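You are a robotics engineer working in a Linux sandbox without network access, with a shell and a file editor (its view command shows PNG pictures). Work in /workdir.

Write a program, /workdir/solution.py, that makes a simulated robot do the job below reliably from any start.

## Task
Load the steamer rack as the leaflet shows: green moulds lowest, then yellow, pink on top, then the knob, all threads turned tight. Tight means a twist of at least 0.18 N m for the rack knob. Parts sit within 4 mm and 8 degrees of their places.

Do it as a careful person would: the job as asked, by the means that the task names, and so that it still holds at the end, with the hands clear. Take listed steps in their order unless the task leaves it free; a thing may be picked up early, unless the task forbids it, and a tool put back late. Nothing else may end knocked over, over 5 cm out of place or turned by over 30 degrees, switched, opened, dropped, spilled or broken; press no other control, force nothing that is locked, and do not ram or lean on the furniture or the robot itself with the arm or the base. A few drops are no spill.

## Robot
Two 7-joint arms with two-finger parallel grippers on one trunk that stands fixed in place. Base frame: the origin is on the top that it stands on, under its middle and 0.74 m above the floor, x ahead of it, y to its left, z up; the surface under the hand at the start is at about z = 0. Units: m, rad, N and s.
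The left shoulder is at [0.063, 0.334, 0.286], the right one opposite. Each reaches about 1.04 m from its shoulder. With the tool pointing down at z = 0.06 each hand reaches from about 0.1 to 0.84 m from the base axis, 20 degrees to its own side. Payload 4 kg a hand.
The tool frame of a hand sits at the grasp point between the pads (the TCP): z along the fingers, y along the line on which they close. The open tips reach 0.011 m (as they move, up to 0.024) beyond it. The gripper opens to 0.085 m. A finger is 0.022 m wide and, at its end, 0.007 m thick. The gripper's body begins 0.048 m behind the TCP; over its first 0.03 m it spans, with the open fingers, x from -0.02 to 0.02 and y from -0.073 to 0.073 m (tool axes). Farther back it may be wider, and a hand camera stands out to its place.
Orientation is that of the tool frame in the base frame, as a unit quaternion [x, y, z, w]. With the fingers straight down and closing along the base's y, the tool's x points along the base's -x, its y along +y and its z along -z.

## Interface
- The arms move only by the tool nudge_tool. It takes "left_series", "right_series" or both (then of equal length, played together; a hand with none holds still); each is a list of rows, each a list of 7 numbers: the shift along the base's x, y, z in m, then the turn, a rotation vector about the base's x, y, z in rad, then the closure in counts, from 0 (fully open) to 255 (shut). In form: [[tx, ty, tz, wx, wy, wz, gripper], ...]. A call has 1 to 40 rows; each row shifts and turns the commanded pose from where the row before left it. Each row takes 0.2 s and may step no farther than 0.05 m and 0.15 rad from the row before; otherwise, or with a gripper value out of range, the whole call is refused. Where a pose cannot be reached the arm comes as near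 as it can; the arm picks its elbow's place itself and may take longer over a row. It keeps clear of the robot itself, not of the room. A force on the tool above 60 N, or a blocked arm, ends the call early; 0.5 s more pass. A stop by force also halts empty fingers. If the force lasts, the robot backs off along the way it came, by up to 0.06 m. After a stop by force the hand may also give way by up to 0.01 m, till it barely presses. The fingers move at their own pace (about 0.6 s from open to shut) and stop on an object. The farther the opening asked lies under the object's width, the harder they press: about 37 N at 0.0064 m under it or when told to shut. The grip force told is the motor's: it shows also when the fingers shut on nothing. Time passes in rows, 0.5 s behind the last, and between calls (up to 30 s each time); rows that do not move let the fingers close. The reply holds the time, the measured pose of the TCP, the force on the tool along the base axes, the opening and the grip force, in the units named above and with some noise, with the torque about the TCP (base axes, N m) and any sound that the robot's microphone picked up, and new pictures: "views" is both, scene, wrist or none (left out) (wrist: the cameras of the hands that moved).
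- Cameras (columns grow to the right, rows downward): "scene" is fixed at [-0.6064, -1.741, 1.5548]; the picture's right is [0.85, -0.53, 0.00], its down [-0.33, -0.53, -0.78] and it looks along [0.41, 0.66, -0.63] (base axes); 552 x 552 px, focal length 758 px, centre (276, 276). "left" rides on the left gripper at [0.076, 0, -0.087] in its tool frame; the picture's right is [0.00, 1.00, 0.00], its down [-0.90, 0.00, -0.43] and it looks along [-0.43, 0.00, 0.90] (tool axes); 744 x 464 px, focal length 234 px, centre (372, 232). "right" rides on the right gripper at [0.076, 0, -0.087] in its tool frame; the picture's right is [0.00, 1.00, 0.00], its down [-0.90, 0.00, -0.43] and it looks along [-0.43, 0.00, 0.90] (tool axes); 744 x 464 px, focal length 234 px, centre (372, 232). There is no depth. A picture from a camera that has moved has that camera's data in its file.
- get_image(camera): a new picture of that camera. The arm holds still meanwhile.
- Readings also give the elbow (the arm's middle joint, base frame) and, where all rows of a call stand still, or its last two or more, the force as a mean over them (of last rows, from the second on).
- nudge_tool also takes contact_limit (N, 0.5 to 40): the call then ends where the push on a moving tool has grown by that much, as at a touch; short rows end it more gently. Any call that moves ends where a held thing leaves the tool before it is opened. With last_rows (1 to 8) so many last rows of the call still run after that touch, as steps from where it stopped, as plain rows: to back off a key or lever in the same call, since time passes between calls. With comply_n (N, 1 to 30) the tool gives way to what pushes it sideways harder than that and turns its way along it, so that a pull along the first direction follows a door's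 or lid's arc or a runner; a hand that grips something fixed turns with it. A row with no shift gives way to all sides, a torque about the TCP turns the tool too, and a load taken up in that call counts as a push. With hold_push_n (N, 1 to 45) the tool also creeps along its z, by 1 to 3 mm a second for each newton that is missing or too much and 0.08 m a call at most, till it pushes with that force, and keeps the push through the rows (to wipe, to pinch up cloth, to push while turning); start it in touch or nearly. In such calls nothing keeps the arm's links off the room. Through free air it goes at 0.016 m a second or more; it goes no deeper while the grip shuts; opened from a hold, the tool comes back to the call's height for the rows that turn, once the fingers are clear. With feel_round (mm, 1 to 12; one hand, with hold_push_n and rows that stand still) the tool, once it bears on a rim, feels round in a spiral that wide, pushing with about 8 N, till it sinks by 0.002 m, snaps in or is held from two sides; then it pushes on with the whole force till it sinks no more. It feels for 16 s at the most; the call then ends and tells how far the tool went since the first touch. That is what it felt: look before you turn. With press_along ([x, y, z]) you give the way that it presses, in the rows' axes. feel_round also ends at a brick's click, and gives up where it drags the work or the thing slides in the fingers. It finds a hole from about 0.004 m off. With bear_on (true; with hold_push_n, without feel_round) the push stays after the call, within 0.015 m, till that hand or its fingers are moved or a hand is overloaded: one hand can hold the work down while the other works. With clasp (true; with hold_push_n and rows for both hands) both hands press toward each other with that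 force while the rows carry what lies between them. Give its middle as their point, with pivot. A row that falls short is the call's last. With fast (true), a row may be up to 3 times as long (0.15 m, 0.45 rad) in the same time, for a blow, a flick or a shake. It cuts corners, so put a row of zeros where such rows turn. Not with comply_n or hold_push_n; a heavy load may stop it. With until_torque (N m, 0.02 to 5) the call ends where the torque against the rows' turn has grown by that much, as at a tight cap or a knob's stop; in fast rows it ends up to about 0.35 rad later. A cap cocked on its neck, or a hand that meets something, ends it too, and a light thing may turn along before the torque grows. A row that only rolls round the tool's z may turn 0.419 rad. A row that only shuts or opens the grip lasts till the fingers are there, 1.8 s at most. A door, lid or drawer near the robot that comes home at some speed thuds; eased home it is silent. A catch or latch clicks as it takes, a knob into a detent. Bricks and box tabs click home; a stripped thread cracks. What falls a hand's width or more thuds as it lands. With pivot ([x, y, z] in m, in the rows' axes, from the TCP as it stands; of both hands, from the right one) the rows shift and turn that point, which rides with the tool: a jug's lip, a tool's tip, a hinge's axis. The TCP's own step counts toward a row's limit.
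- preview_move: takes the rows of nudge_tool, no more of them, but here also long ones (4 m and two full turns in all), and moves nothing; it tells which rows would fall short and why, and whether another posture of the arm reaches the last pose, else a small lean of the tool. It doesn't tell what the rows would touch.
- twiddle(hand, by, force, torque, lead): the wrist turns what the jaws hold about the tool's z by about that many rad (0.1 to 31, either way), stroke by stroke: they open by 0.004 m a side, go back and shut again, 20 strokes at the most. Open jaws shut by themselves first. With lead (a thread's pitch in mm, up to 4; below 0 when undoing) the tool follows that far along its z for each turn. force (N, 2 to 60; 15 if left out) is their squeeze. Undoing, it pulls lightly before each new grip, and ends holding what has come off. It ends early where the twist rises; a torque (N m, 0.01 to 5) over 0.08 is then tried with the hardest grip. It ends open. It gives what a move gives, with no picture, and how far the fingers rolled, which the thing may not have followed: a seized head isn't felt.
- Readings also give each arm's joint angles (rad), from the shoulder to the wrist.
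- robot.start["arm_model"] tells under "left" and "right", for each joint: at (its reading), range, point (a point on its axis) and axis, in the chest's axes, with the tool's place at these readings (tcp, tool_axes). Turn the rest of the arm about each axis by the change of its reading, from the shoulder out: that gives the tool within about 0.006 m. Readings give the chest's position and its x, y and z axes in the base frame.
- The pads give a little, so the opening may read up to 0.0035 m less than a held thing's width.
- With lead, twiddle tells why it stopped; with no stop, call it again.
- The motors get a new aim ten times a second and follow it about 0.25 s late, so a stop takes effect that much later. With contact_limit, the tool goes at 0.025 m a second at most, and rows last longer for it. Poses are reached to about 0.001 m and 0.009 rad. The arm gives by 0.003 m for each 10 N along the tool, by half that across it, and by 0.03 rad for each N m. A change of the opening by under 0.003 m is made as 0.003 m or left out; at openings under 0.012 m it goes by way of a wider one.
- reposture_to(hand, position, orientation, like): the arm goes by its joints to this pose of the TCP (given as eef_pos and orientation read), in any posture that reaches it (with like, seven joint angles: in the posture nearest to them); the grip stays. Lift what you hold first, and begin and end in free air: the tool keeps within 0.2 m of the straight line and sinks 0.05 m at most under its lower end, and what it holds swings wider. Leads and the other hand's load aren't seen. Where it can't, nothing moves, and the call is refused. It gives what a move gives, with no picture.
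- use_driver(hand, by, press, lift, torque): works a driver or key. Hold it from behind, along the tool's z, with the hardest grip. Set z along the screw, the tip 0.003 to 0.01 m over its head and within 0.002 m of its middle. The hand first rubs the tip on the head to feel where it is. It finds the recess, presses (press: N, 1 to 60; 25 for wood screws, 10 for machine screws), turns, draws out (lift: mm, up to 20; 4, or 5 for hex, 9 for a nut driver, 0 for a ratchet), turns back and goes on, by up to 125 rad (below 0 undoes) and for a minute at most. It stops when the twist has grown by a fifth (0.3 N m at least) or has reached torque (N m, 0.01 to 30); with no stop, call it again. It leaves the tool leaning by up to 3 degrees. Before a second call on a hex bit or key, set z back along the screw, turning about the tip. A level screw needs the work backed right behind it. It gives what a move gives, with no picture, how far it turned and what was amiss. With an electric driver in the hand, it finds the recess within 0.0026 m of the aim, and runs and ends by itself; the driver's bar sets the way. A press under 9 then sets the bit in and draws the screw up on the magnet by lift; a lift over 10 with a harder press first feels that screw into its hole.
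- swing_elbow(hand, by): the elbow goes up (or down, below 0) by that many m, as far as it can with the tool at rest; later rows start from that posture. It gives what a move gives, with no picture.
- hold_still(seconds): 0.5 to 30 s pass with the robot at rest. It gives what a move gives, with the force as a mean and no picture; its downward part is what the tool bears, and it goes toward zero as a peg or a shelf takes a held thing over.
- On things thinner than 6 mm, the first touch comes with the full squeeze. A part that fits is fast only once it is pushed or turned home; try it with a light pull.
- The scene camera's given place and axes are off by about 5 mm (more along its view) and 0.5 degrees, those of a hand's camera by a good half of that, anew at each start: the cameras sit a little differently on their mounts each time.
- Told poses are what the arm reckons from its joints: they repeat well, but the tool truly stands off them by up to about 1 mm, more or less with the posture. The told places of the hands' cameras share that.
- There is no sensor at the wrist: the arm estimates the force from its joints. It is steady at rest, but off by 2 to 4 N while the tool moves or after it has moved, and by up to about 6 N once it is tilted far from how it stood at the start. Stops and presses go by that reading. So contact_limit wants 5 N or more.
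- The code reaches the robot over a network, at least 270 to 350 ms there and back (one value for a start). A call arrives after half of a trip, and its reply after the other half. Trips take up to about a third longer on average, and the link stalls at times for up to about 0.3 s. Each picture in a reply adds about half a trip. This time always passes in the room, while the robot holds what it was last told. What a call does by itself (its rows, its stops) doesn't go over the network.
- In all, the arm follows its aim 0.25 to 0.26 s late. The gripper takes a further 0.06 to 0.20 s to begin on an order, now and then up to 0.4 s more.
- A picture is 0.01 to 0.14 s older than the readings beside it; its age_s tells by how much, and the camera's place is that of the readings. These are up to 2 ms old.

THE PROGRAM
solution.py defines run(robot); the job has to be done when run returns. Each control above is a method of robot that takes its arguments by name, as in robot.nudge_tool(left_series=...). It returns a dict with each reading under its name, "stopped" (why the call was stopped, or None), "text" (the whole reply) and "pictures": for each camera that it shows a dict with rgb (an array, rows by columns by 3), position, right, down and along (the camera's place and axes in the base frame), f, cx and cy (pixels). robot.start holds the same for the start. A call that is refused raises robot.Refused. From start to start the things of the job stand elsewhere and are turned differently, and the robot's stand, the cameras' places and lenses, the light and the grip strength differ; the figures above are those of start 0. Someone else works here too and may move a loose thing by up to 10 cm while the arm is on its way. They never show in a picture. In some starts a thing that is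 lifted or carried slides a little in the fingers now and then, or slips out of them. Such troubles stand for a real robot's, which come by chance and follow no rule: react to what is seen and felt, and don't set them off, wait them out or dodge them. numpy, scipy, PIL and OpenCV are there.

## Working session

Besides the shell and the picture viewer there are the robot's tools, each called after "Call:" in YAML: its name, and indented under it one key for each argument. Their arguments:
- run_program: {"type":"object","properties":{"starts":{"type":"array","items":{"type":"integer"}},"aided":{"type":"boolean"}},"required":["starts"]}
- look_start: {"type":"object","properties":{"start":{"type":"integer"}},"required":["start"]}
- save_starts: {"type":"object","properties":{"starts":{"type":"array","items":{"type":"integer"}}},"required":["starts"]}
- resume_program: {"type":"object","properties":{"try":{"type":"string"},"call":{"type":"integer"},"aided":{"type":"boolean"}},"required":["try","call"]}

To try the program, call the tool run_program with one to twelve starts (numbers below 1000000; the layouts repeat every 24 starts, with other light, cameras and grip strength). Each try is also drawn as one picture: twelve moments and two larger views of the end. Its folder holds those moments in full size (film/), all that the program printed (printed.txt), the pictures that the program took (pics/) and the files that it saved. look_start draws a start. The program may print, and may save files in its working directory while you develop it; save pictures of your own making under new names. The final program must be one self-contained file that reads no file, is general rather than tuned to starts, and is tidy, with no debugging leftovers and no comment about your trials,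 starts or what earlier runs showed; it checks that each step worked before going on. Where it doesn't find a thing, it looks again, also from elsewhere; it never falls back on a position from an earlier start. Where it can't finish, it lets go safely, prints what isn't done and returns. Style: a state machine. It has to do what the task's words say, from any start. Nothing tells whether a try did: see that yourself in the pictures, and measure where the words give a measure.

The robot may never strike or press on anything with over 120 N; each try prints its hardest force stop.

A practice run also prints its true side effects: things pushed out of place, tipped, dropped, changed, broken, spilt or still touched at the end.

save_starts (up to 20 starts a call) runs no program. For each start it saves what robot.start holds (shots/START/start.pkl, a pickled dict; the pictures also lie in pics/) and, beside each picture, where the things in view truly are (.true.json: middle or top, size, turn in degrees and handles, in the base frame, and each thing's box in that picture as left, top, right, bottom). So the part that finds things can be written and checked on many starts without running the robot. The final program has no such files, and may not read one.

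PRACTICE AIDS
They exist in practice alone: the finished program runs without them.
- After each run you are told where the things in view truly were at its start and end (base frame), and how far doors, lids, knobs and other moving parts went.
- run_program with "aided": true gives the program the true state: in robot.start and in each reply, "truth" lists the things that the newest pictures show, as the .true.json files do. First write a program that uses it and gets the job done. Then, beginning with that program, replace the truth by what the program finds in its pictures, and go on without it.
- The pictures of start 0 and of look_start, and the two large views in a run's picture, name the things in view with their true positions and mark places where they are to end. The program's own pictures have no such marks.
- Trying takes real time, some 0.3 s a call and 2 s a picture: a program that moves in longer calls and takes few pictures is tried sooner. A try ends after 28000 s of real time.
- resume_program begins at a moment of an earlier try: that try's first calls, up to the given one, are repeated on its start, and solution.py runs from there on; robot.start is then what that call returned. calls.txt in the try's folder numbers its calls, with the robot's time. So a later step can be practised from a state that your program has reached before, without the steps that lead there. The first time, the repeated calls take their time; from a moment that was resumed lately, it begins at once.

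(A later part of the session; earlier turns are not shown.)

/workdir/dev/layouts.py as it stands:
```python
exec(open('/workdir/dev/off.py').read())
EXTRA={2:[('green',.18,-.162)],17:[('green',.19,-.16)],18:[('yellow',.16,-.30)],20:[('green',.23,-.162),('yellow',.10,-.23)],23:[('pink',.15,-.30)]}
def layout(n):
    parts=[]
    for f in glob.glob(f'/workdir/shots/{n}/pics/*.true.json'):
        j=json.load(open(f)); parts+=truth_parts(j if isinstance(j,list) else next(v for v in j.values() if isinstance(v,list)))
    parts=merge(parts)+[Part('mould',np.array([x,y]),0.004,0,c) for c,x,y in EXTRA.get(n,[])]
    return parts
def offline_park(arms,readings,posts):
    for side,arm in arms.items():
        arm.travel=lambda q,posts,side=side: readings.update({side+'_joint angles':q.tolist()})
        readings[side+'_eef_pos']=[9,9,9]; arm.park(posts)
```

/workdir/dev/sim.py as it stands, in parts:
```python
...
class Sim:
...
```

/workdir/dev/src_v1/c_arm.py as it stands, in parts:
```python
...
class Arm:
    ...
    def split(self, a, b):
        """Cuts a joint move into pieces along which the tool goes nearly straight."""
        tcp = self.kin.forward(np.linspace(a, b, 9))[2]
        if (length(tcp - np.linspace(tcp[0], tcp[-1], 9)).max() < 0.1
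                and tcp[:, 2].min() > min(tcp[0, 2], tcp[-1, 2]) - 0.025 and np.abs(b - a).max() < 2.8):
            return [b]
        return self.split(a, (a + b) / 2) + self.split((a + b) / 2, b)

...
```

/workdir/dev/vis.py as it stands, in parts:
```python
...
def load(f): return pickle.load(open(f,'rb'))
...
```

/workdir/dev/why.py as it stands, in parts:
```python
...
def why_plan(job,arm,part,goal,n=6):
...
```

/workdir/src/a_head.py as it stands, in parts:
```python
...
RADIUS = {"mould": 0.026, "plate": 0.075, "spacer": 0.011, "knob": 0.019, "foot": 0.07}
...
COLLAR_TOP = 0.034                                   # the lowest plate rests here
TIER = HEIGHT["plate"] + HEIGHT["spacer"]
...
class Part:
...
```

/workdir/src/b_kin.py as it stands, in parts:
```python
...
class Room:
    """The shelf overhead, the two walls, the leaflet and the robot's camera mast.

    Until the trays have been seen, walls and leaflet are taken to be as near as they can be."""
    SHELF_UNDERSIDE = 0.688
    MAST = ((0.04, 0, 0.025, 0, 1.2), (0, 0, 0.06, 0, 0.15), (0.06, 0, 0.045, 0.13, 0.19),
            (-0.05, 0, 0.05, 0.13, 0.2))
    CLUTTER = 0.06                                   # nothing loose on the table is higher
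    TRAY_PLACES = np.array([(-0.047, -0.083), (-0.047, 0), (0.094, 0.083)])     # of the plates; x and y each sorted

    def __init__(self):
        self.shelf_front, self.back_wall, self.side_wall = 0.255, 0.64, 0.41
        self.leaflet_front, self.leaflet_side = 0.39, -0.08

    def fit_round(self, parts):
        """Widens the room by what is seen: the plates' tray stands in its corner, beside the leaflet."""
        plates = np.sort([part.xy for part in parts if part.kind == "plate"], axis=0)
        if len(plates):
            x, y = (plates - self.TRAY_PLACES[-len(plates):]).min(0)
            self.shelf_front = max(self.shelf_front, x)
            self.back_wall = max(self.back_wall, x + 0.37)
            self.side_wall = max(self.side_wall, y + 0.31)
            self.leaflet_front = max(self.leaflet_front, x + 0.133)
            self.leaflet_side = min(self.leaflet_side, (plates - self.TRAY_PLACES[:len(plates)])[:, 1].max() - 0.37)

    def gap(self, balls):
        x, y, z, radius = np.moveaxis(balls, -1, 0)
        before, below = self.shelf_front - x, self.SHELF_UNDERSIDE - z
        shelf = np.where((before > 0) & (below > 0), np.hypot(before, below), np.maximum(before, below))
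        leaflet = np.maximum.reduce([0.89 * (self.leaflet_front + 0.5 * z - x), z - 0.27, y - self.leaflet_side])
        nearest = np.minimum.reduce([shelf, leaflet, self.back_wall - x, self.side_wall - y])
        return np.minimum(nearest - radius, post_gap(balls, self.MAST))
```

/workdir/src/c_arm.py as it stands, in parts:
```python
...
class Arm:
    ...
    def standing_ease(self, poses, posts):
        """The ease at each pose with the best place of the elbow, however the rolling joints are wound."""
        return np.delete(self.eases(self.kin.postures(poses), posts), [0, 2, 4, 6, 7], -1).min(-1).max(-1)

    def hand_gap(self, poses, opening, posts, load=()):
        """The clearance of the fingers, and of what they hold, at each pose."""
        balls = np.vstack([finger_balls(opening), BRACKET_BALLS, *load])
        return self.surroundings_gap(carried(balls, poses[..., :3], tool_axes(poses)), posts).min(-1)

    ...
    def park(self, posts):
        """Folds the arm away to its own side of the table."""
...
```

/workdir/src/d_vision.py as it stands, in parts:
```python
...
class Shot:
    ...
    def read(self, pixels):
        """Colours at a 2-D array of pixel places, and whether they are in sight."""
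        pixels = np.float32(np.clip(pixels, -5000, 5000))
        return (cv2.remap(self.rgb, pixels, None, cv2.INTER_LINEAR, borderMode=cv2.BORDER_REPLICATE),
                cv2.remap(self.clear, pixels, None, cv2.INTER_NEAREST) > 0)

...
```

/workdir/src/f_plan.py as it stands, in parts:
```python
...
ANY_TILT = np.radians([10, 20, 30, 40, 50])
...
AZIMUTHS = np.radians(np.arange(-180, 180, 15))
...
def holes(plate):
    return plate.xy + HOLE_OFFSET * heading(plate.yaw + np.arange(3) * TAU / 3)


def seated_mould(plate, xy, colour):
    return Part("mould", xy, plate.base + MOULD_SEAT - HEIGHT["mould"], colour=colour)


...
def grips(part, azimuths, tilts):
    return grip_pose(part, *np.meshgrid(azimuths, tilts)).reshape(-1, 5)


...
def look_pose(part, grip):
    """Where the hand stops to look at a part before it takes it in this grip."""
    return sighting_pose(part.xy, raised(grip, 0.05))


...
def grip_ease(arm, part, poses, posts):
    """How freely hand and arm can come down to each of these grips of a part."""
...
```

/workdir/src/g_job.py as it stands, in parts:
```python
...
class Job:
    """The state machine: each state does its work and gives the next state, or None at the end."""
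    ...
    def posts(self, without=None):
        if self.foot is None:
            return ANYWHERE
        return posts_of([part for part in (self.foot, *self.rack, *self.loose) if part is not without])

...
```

View /workdir/pics/z.png

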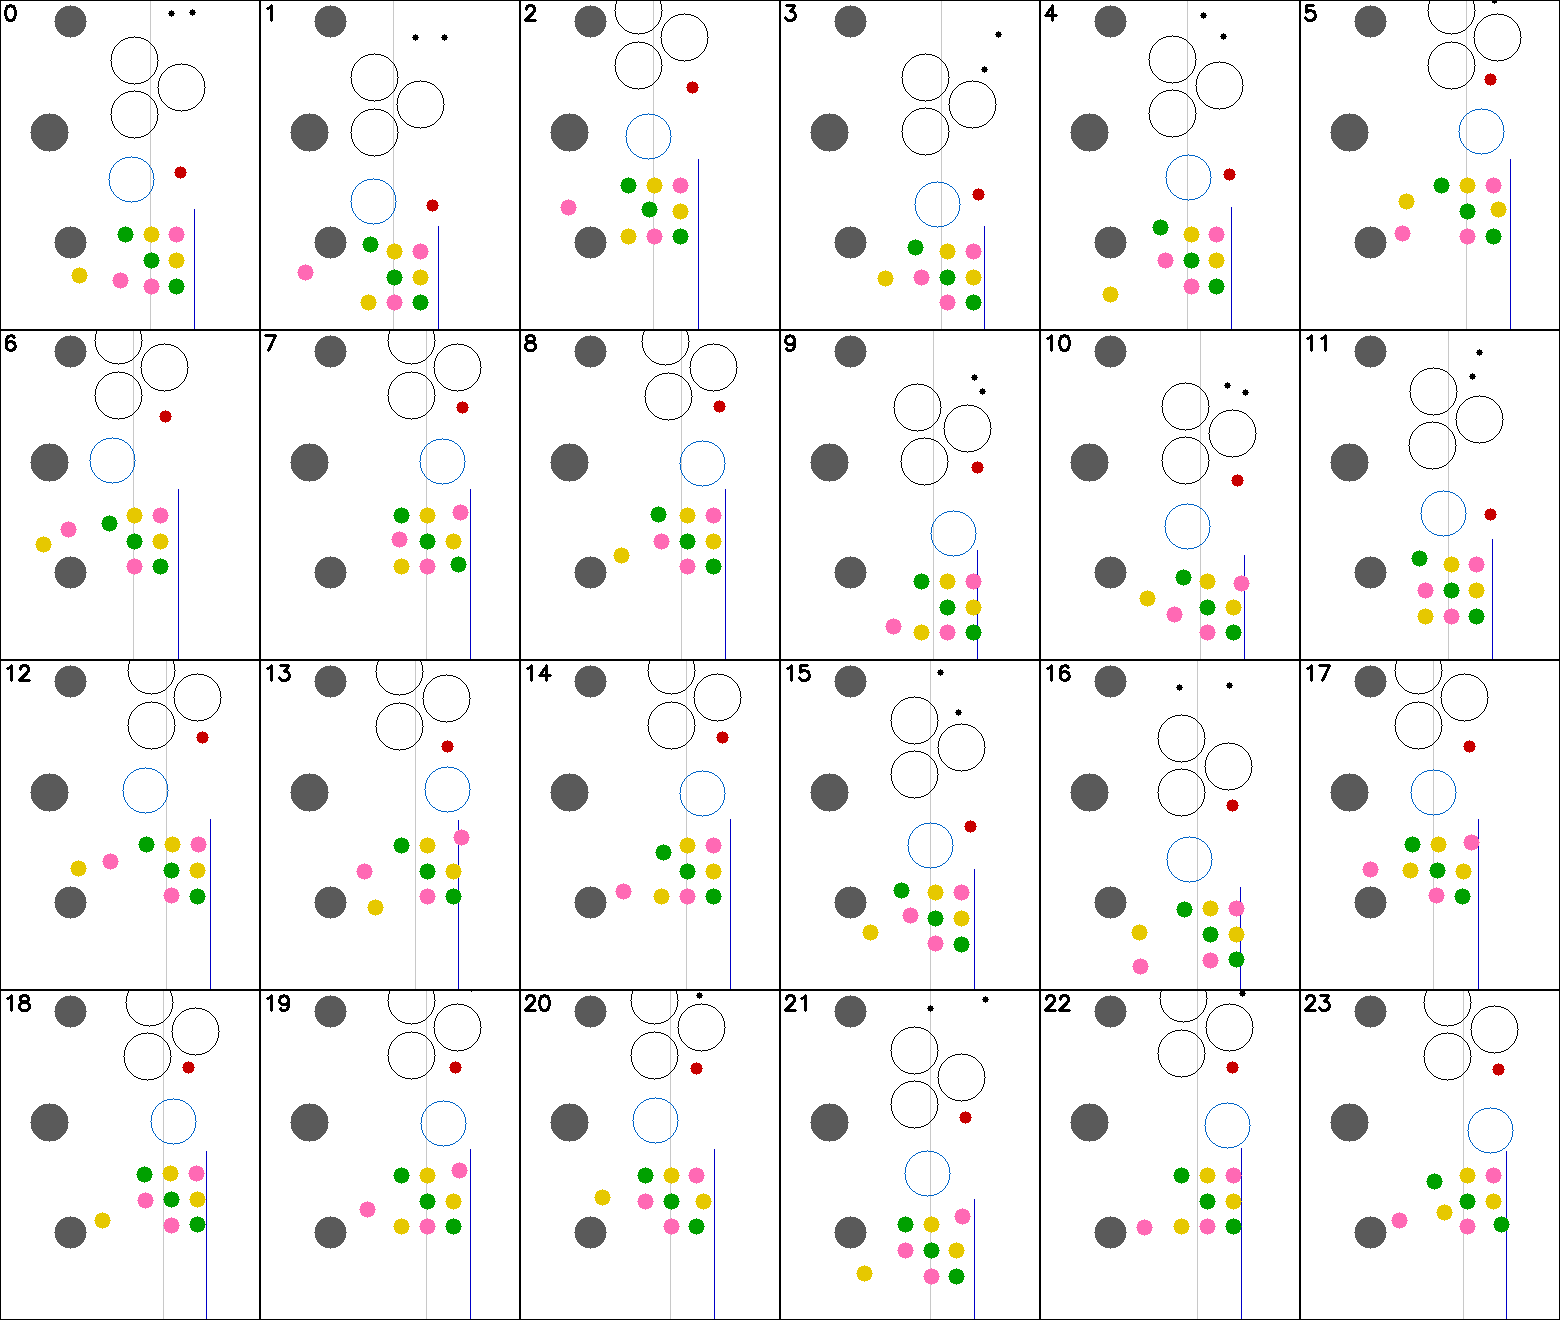

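```bash
cd /workdir; export OMP_NUM_THREADS=1; cat > /tmp/lf.py <<'E'
exec(open('/workdir/dev/layouts.py').read())
names=set()
for n in range(24):
    T={}
    for f in glob.glob(f'/workdir/shots/{n}/pics/*.true.json'):
        j=json.load(open(f))
        for t in (j if isinstance(j,list) else next(v for v in j.values() if isinstance(v,list))):
            if t['name'].split()[-1] not in RADIUS: T[t['name']]=t
    parts=layout(n); room=Room(); room.fit_round(parts)
    if n==0: print(T)
    print(n,f'{room.shelf_front:.3f} leaf {room.leaflet_front:.3f} {room.leaflet_side:.3f} side {room.side_wall:.3f}',[(k[:12],t.get('centre'),t.get('yaw')) for k,t in T.items() if 'leaf' in k or 'tray' in k], 'maxmould',max(p.xy[0] for p in parts if p.kind=='mould'))
E
python3 /tmp/lf.py | cut -c1-900; python3 - <<'E'
import cv2
ims=[cv2.imread(f'/workdir/shots/{n}/pics/000_{c}.png') for n in (13,) for c in ('left','right')]
sc=cv2.imread('/workdir/shots/13/pics/000_scene.png')[180:420,180:500]; sc=cv2.resize(sc,(744,558))
import numpy as np
cv2.imwrite('/workdir/pics/z.png',np.vstack([ims[0],sc]))
E
```

```text
{}
0 0.305 leaf 0.438 -0.234 side 0.444 [] maxmould 0.386
1 0.255 leaf 0.390 -0.287 side 0.410 [] maxmould 0.336
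2 0.255 leaf 0.390 -0.084 side 0.594 [('steamer leaf', [0.497, -0.348, 0.133], -89.0)] maxmould 0.336
3 0.338 leaf 0.471 -0.285 side 0.410 [] maxmould 0.436
4 0.298 leaf 0.431 -0.230 side 0.448 [] maxmould 0.386
5 0.355 leaf 0.488 -0.084 side 0.594 [] maxmould 0.451
6 0.255 leaf 0.390 -0.084 side 0.594 [] maxmould 0.336
7 0.355 leaf 0.488 -0.084 side 0.594 [] maxmould 0.459
8 0.339 leaf 0.472 -0.083 side 0.591 [] maxmould 0.436
9 0.314 leaf 0.447 -0.269 side 0.410 [] maxmould 0.436
10 0.337 leaf 0.470 -0.283 side 0.410 [] maxmould 0.461
11 0.299 leaf 0.432 -0.236 side 0.440 [] maxmould 0.386
12 0.355 leaf 0.488 -0.084 side 0.594 [] maxmould 0.45
13 0.320 leaf 0.453 -0.087 side 0.591 [] maxmould 0.46
14 0.355 leaf 0.488 -0.084 side 0.594 [] maxmould 0.436
15 0.305 leaf 0.438 -0.234 side 0.444 [] maxmould 0.4
16 0.326 leaf 0.459 -0.290 side 0.410 [] maxmould 0.446
17 0.255 leaf 0.390 -0.084 side 0.594 [('steamer leaf', [0.521, -0.38, 0.133], -89.0)] maxmould 0.371
18 0.344 leaf 0.477 -0.090 side 0.584 [('steamer leaf', [0.618, -0.314, 0.133], -92.0)] maxmould 0.448
19 0.355 leaf 0.488 -0.084 side 0.594 [] maxmould 0.454
20 0.305 leaf 0.438 -0.084 side 0.594 [('steamer leaf', [0.562, -0.32, 0.133], -91.0), ('mould tray', [0.308, -0.24, 0.007], -90.0)] maxmould 0.407
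21 0.305 leaf 0.438 -0.234 side 0.444 [] maxmould 0.402
22 0.327 leaf 0.460 -0.080 side 0.597 [] maxmould 0.436
23 0.344 leaf 0.477 -0.090 side 0.588 [('steamer leaf', [0.611, -0.309, 0.133], -91.0)] maxmould 0.461
```

View /workdir/pics/z.png

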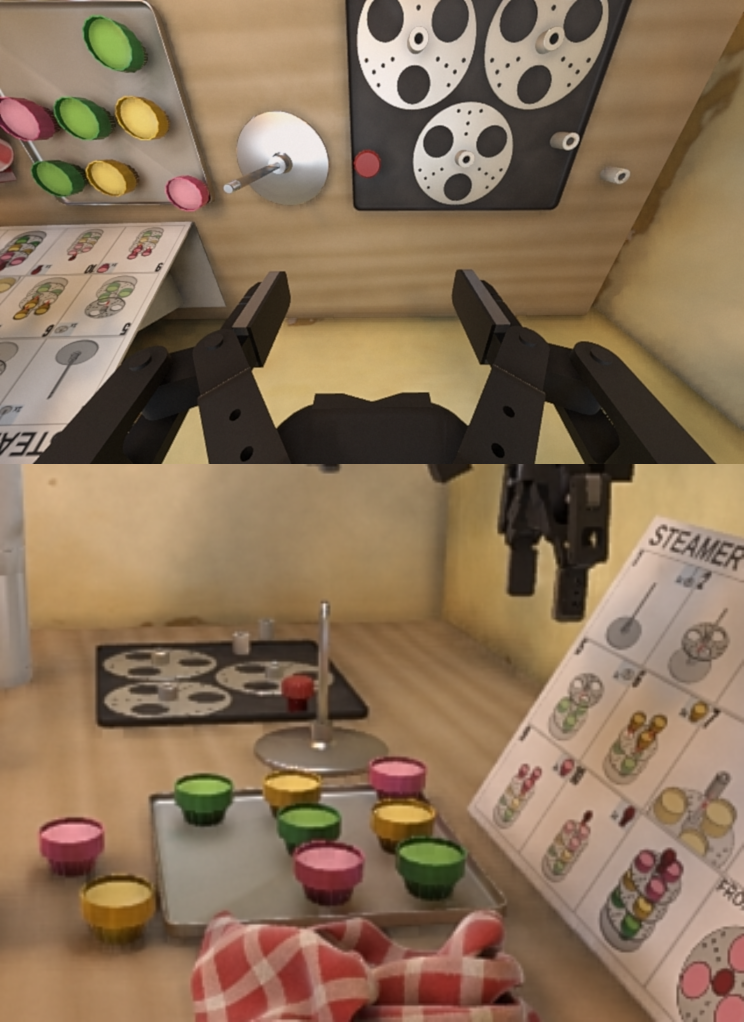

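```bash
cd /workdir; export OMP_NUM_THREADS=1; cat > /tmp/lf.py <<'E'
exec(open('/workdir/dev/layouts.py').read())
for n in range(24):
    parts=layout(n); P=np.sort([p.xy for p in parts if p.kind=='plate'],axis=0); print(n,(P-Room.TRAY_PLACES[-len(P):]).T.ravel())
E
python3 /tmp/lf.py; tail -n +9 /tmp/all.txt; ps aux | grep sim.py | grep -v grep | wc -l
```

```text
0 [0.305 0.305 0.305 0.136 0.135 0.134]
1 [0.243 0.243 0.243 0.083 0.082 0.081]
2 [0.255 0.255 0.255 0.286 0.285 0.284]
3 [0.338 0.339 0.338 0.085 0.083 0.083]
4 [0.298 0.3   0.299 0.14  0.14  0.138]
5 [0.355 0.355 0.355 0.286 0.285 0.284]
6 [0.255 0.255 0.255 0.286 0.285 0.284]
7 [0.355 0.355 0.355 0.286 0.285 0.284]
8 [0.339 0.346 0.342 0.283 0.287 0.281]
9 [0.314 0.336 0.324 0.084 0.101 0.081]
10 [0.337 0.339 0.338 0.087 0.087 0.085]
11 [0.299 0.301 0.3   0.134 0.13  0.132]
12 [0.355 0.355 0.355 0.286 0.285 0.284]
13 [0.32  0.321 0.32  0.283 0.282 0.281]
14 [0.355 0.355 0.355 0.286 0.285 0.284]
15 [0.305 0.305 0.305 0.136 0.135 0.134]
16 [0.326 0.327 0.327 0.08  0.078 0.078]
17 [0.255 0.255 0.255 0.286 0.285 0.284]
18 [0.344 0.35  0.347 0.28  0.274 0.278]
19 [0.355 0.355 0.355 0.286 0.285 0.284]
20 [0.305 0.305 0.305 0.286 0.285 0.284]
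21 [0.305 0.305 0.305 0.136 0.135 0.134]
22 [0.327 0.331 0.329 0.292 0.287 0.29 ]
23 [0.344 0.345 0.345 0.28  0.279 0.278]
16 cpu47 t421 sw20 survey0s pL0.5 mR0.6 mR0.4 mR1.3 sL0.9 pL0.9 mR0.5 mR0.3 mR0.6 sL1.0 pR1.0 mR0.7 mR0.3 mR0.7 kL0.4
15 cpu75 t440 sw23 survey0s pL1.1 mR0.8(15s) mR0.5 mR0.6 sL0.9 pL1.0 mR0.6(14s) mR0.4 mR0.3 sL~2.2(14s) sL2.3 pL0.9 mR0.4 mR0.3 mR0.3 kL1.3
18 cpu25 t391 sw13 survey0s pL0.6 mR0.3 mR0.3 mR0.4 sL1.1 pL1.2 mR1.1 mR0.2 mR0.3 sL1.4 pL0.6 mR0.4 mR0.3 mR0.3 kL0.3
5
```

```bash
cd /workdir; export OMP_NUM_THREADS=1; python3 - <<'E'
s=open('src/b_kin.py').read()
i=s.index('    def fit_round'); j=s.index('    def gap(self, balls)')
s=s[:i]+'''    def fit_round(self, parts):
        """Widens the room by what is seen: the plates' tray stands in its corner, and the leaflet
        beside that tray, behind the last row of moulds."""
        plates = np.sort([part.xy for part in parts if part.kind == "plate"], axis=0)
        if len(plates):
            x, y = (plates - self.TRAY_PLACES[-len(plates):]).min(0)
            x = max([x] + sorted(part.xy[0] - self.LAST_ROW for part in parts if part.kind == "mould")[:-2])
            self.shelf_front = max(self.shelf_front, x)
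            self.back_wall = max(self.back_wall, x + 0.37)
            self.side_wall = max(self.side_wall, y + 0.31)
            self.leaflet_front = max(self.leaflet_front, x + 0.133)
            self.leaflet_side = min(self.leaflet_side, (plates - self.TRAY_PLACES[:len(plates)])[:, 1].max() - 0.37)

'''+s[j:]
s=s.replace('''     # of the plates; x and y each sorted
''','''     # of the plates; x and y each sorted
    LAST_ROW = 0.081                                 # of the moulds, behind the shelf's front
''')
open('src/b_kin.py','w').write(s)
E
cat > /tmp/d3.py <<'E'
exec(open('/workdir/dev/why.py').read())
n=int(sys.argv[1]); sim=Sim(n); job=Job(sim); parts=layout(n); job.room.fit_round(parts); job.foot=[p for p in parts if p.kind=='foot'][0]
m=min((p for p in parts if p.kind=='mould'),key=lambda p:p.xy[0]); job.loose=[p for p in parts if p.kind!='foot']
for a in job.arms.values(): a.park(job.posts())
job.loose=[m]; job.rack=[Part('plate',job.foot.xy,COLLAR_TOP+2*TIER,0)]
for side in('right','left'):
    arm=job.arms[side]; posts=job.posts(m); picks=grips(m,AZIMUTHS,ANY_TILT); e=grip_ease(arm,m,picks,posts); looks=np.array([look_pose(m,p) for p in picks]); le=arm.standing_ease(looks,posts); lg=arm.hand_gap(looks,.068,posts)
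    print(side,[(int(np.degrees(p[3])),int(round(np.degrees(p[4]))),round(a,2),round(b,2),round(c,3)) for p,a,b,c in zip(picks,e.tolist(),le.tolist(),lg.tolist()) if a>=0])
    why_plan(job,arm,m,seated_mould(job.rack[0],holes(job.rack[0])[2],'pink'),5)
E
python3 /tmp/d3.py 2 | cut -c1-1200; python3 /tmp/d3.py 6 | cut -c1-1200
```

```text
right [(135, 30, 0.02, 0.34, 0.052), (-180, 40, 0.19, 0.17, 0.026), (135, 40, 0.57, 0.55, 0.05), (150, 40, 0.51, 0.47, 0.04), (165, 40, 0.37, 0.35, 0.032), (-180, 50, 0.69, 0.34, 0.014), (-165, 50, 0.42, 0.07, 0.005), (-150, 50, 0.09, -0.25, -0.003), (45, 50, 0.33, -0.02, 0.002), (135, 50, 0.69, 0.74, 0.029), (150, 50, 1.04, 0.65, 0.02), (165, 50, 0.9, 0.54, 0.015)]
right pink mould [-0.003 -0.23 ] -> [ 0.216 -0.054] 60 pairs; q [-2.4  0.8 -1.8  2.1  0.8  1.4  2.1]
  0.27 az 135->60 tilt 40 any 8 (-0.041,-1.9) (-0.032,-1.7) (0.011,-2.0) (-0.041,-1.9) (-0.032,-1.7) (0.011,-2.0) (-0.041,-1.9) (-0.032,-1.7) (0.011,-2.0) | ways ['8:14', '13:14']
  0.28 az 135->75 tilt 40 any 8 (-0.047,-2.4) (-0.032,-1.4) (0.007,-2.6) (-0.046,-2.4) (-0.031,-1.4) (0.007,-2.6) (-0.046,-2.4) (-0.032,-1.4) (0.007,-2.6) | ways ['8:14', '13:14']
  0.29 az 135->45 tilt 40 any 8 (-0.035,-2.3) (-0.034,-1.3) (0.015,-2.2) (-0.035,-2.3) (-0.034,-1.4) (0.016,-2.2) (-0.035,-2.3) (-0.034,-1.4) (0.015,-2.2) | ways ['8:14', '13:14']
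  0.40 az 135->45 tilt 50 any 8 (-0.044,-2.3) (-0.041,-2.3) (0.007,-2.1) (-0.044,-2.3) (-0.042,-2.1) (0.006,-2.1) (-0.044,-2.3) (-0.043,-2.1) (0.006,-2.1) | ways []
  0.42 az 135->75 tilt 50 any 8 (-0.041,-2.1) (-0.039,-2.3) (-0.002,-2.7) (-0.040,-2.1) (-0.039,-2.3) (-0.002,-2.7) (-0.040,-2.1) (-0.039,-2.3) (-0.002,-2.7) | ways []
left [(-165, 10, 0.07, 0.85, 0.046), (-180, 20, 0.62, 1.57, 0.048), (-165, 20, 0.41, 1.13, 0.036), (45, 20, 0.31, 1.01, 0.03), (59, 20, 0.56, 0.49, 0.048), (75, 20, 0.79, -0.15, 0.045), (90, 20, 1.02, 0.02, 0.039), (105, 20, 1.25, 0.9, 0.046), (119, 20, 1.2, 1.6, 0.05), (135, 20, 1.31, 1.6, 0.05), (150, 20, 1.08, 1.6, 0.049), (165, 20, 0.85, 1.6, 0.049), (-180, 30, 1.45, 1.59, 0.041), (-165, 30, 1.03, 1.19, 0.025), (45, 30, 0.9, 1.27, 0.02), (59, 30, 0.2, -0.09, 0.036), (105, 30, 0.68, 0.48, 0.046), (119, 30, 1.04, 1.43, 0.052), (135, 30, 1.6, 1.6, 0.052), (150, 30, 1.6, 1.6, 0.051), (165, 30, 1.6, 1.6, 0.05), (-180, 40, 1.54, 1.55, 0.026), (-165, 40, 1.04, 1.06, 0.014), (-150, 40, 0.11, 0.09, 0.002), (45, 40, 1.11, 1.34, 0.011), (135, 40, 1.05, 1.58, 0.05), (150, 40, 1.6, 1.6, 0.04), (165, 40, 1.6, 1.6, 0.032), (-180, 50, 1.35, 1.49, 0.014), (-165, 50, 0.64, 0.85, 0.005), (45, 50, 0.53, 1.31, 0.002), (135, 50, 0.69, 1.22, 0.029), (150, 50, 1.6, 1.6, 0.02), (165, 50, 1.6, 1.6, 0.015)]
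left pink mould [-0.003 -0.23 ] -> [ 0.216 -0.054] 640 pairs; q [ 0.5  0.8  2.   2.2  2.4 -1.4  0.7]
  0.24 az -165->-135 tilt 30 any 11 (-0.001,0.3) (-0.056,-1.7) 
      OK 0.7 (-0.001,0.4) (-0.057,-1.2) 
      OK 0.7 | ways []
  0.25 az -165->-120 tilt 30 any 11 (-0.004,0.2) (-0.058,-1.9) 
      OK 0.8 (-0.004,0.4) (-0.058,-1.2) 
      OK 0.9 | ways []
  0.26 az -165->-105 tilt 30 any 11 (-0.006,0.1) (-0.057,-2.1) 
      leg 3/4 [ 0.09 -0.16  0.22 -2.42  0.52]->[ 0.21 -0.06  0.22 -1.83  0.52] n61 f1 -0.0 q[ 2.2  1.1  1.5  1.1  2.5 -1.8  1.4] q6 -0.0 q[-1.  -1.1 -1.7  1.1  2.5 -1.8  1.4] (-0.006,0.2) (-0.057,-1.2) 
      leg 3/4 [ 0.08 -0.16  0.23 -2.46  0.52]->[ 0.21 -0.06  0.23 -1.83  0.52] n40 f1 -0.1 q[ 2.2  1.1  1.5  1.1  2.6 -1.8  1.4] f1 -0.1 q[ 2.2  1.1  1.5  1.1  2.6 -1.8  1.4] | ways []
  0.26 az 45->75 tilt 30 any 3 
      OK 1.0 (-0.009,0.5) 
      OK 0.9 | ways []
  0.27 az -165->-135 tilt 20 any 10 (-0.002,0.2) (-0.057,-1.8) 
      leg 3/4 [ 0.09 -0.16  0.22 -2.65  0.35]->[ 0.21 -0.06  0.22 -2.36  0.35] n120 f2 -0.0 q[-0.9 -1.3 -1.3  1.3  2.2 -1.8  1.9] f2 -0.0 q[-0.9 -1.3 -1.3  1.3  2.2 -1.8  1.9] (-0.002,0.2) (-0.059,-1.1) 
      leg 3/4 [ 0.08 -0.16  0.23 -2.67  0.35]->[ 0.21 -0.06  0.23 -2.36  0.35] n114 f2 -0.2 q[-0.9 -1.2 -1.3  1.2  2.2 -1.8  1.9] f2 -0.2 q[ 2.3  1.2  1.8  1.3  2.2 -1.8  1.9] | ways []
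right [(-180, 40, 0.3, 0.29, 0.025), (-165, 40, 0.09, 0.08, 0.02), (119, 40, 0.45, 0.43, 0.043), (135, 40, 0.51, 0.5, 0.048), (150, 40, 0.51, 0.5, 0.043), (165, 40, 0.44, 0.42, 0.033), (-180, 50, 0.82, 0.46, 0.008), (-165, 50, 0.6, 0.24, 0.007), (-150, 50, 0.32, -0.03, -0.002), (135, 50, 1.06, 0.68, 0.034), (150, 50, 1.05, 0.68, 0.022), (165, 50, 0.98, 0.61, 0.013)]
right yellow mould [-0.019 -0.25 ] -> [ 0.167 -0.036] 36 pairs; q [-2.4  0.8 -1.8  2.1  0.8  1.4  2.1]
  0.27 az 135->45 tilt 40 any 8 (-0.043,-2.3) (-0.046,-1.2) (0.003,-2.3) (-0.041,-2.3) (-0.046,-1.2) (0.003,-2.3) (-0.041,-2.3) (-0.046,-1.2) (0.003,-2.3) | ways []
  0.29 az 135->45 tilt 50 any 9 (-0.042,-2.3) (-0.045,-1.9) (-0.005,-2.4) (-0.041,-2.3) (-0.045,-2.2) (-0.005,-2.4) (-0.041,-2.3) (-0.045,-2.2) (-0.005,-2.4) | ways []
  0.30 az 120->45 tilt 40 any 8 (-0.040,-2.2) (-0.046,-1.3) (0.007,-2.2) (-0.040,-2.2) (-0.047,-1.2) (0.007,-2.2) (-0.040,-2.2) (-0.046,-1.2) (0.007,-2.2) | ways []
  0.33 az 150->45 tilt 40 any 9 (-0.043,-2.0) (-0.046,-1.1) (-0.003,-2.3) (-0.044,-2.0) (-0.046,-1.2) (-0.003,-2.3) (-0.044,-2.0) (-0.045,-1.2) (-0.003,-2.3) | ways ['8:2', '10:14', '13:15', '9:1']
  0.35 az 135->60 tilt 40 any 8 (-0.039,-1.9) (-0.045,-1.4) (-0.005,-2.4) (-0.040,-1.9) (-0.046,-1.4) (-0.005,-2.4) (-0.040,-1.9) (-0.045,-1.4) (-0.004,-2.4) | ways []
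left [(-180, 20, 0.61, 1.44, 0.043), (-165, 20, 0.39, 1.06, 0.042), (75, 20, 0.41, 0.57, 0.042), (90, 20, 0.64, 0.87, 0.043), (105, 20, 0.87, 1.6, 0.043), (119, 20, 0.66, 1.6, 0.044), (135, 20, 0.47, 1.6, 0.044), (150, 20, 0.68, 1.6, 0.044), (165, 20, 0.85, 1.6, 0.043), (-180, 30, 1.48, 1.36, 0.044), (-165, 30, 1.07, 0.88, 0.033), (-150, 30, 0.42, 0.21, 0.017), (59, 30, 0.49, 0.3, 0.018), (75, 30, 0.14, -0.4, 0.034), (90, 30, 0.49, 0.05, 0.044), (105, 30, 1.25, 1.29, 0.045), (119, 30, 1.6, 1.6, 0.046), (135, 30, 1.6, 1.6, 0.046), (150, 30, 1.6, 1.6, 0.046), (165, 30, 1.6, 1.6, 0.045), (-180, 40, 1.29, 1.3, 0.025), (-165, 40, 0.67, 0.69, 0.02), (119, 40, 0.6, 1.47, 0.043), (135, 40, 1.6, 1.6, 0.048), (150, 40, 1.6, 1.6, 0.043), (165, 40, 1.6, 1.6, 0.033), (-180, 50, 1.06, 1.23, 0.008), (-165, 50, 0.06, 0.37, 0.007), (135, 50, 1.53, 1.54, 0.034), (150, 50, 1.6, 1.6, 0.022), (165, 50, 1.6, 1.6, 0.013)]
left yellow mould [-0.019 -0.25 ] -> [ 0.167 -0.036] 298 pairs; q [-2.7 -0.8 -1.2  2.1 -0.8  1.4 -2.5]
  0.27 az -180->-90 tilt 20 any 15 (-0.001,0.2) (-0.059,-1.6) 
      leg 4/5 [ 0.1  -0.12  0.22 -2.14  0.35]->[ 0.17 -0.04  0.22 -1.57  0.35] n116 f2 -0.2 q[ 2.2  1.1  1.7  1.4 -0.8  1.8 -1.7] f2 -0.2 q[-1.  -1.1 -1.5  1.3 -0.8  1.8 -1.8] (-0.001,0.2) (-0.058,-0.8) 
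      leg 4/5 [ 0.1  -0.12  0.23 -2.13  0.35]->[ 0.17 -0.04  0.23 -1.57  0.35] n106 f2 -0.4 q[-1.  -1.1 -1.5  1.3 -0.8  1.8 -1.8] f2 -0.4 q[-1.  -1.1 -1.5  1.3 -0.8  1.8 -1.8] | ways []
  0.28 az -180->-75 tilt 20 any 15 (-0.002,0.2) (-0.056,-1.7) 
      leg 4/5 [ 0.11 -0.1   0.22 -1.87  0.35]->[ 0.17 -0.04  0.22 -1.31  0.35] n48 f1 -0.6 q[ 2.2  1.1  1.6  1.4 -0.8  1.8 -2. ] f1 -0.7 q[-1.  -1.  -1.7  1.3 -0.7  1.8 -2. ] (-0.003,0.2) (-0.058,-0.8) 
      leg 4/5 [ 0.11 -0.11  0.23 -1.88  0.35]->[ 0.17 -0.04  0.23 -1.31  0.35] n46 f1 -0.8 q[-1.  -1.  -1.7  1.3 -0.7  1.8 -2. ] f1 -0.9 q[-1.  -1.  -1.7  1.3 -0.7  1.8 -2. ] | ways []
  0.28 az 165->270 tilt 20 any 15 
      leg 4/5 [ 0.13 -0.11  0.22  4.15  0.35]->[ 0.17 -0.04  0.22  4.71  0.35] n94 f2 -0.2 q[ 2.2  1.1  1.7  1.4 -0.8  1.8 -1.7] q6 -0.2 q[ 2.2  1.1  1.7  1.4 -0.8  1.8 -1.7] (-0.057,-1.3) 
      leg 4/5 [ 0.11 -0.1   0.22  4.15  0.35]->[ 0.17 -0.04  0.22  4.71  0.35] n96 q6 -0.2 q[-1.  -1.1 -1.5  1.4 -0.8  1.8 -1.7] q6 -0.2 q[ 2.2  1.1  1.7  1.4 -0.8  1.8 -1.7] | ways []
  0.28 az -165->-90 tilt 30 any 16 (-0.007,0.1) (-0.059,-1.8) 
      leg 3/4 [ 0.06 -0.16  0.22 -2.28  0.52]->[ 0.17 -0.04  0.22 -1.57  0.52] n79 f1 -0.6 q[-1.  -1.  -1.9  1.  -0.5  1.8 -2. ] f1 -0.6 q[-1.  -1.  -1.9  1.  -0.5  1.8 -2. ] (-0.008,0.0) (-0.058,-10.0) 
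      leg 4/5 [ 0.09 -0.13  0.23 -2.12  0.52]->[ 0.17 -0.04  0.23 -1.57  0.52] n47 f1 -1.1 q[-1.1 -1.  -2.   1.1 -0.4  1.8 -2.1] f1 -1.2 q[-1.1 -1.  -2.1  1.1 -0.4  1.8 -2.1] | ways []
  0.30 az 165->285 tilt 20 any 15 (0.004,0.3) (-0.057,-1.4) 
      leg 4/5 [ 0.1  -0.11  0.22  4.23  0.35]->[ 0.17 -0.04  0.22  4.97  0.35] n93 f1 -0.4 q[-1.  -1.1 -1.5  1.3 -0.8  1.8 -1.8] f1 -0.4 q[ 2.2  1.1  1.6  1.4 -0.8  1.8 -1.8] (0.004,0.3) (-0.059,-0.8) 
      leg 4/5 [ 0.1  -0.11  0.23  4.23  0.35]->[ 0.17 -0.04  0.23  4.97  0.35] n81 f1 -0.6 q[-1.  -1.1 -1.6  1.3 -0.7  1.8 -1.9] f1 -0.6 q[-1.  -1.1 -1.6  1.3 -0.7  1.8 -1.9] | ways []
```

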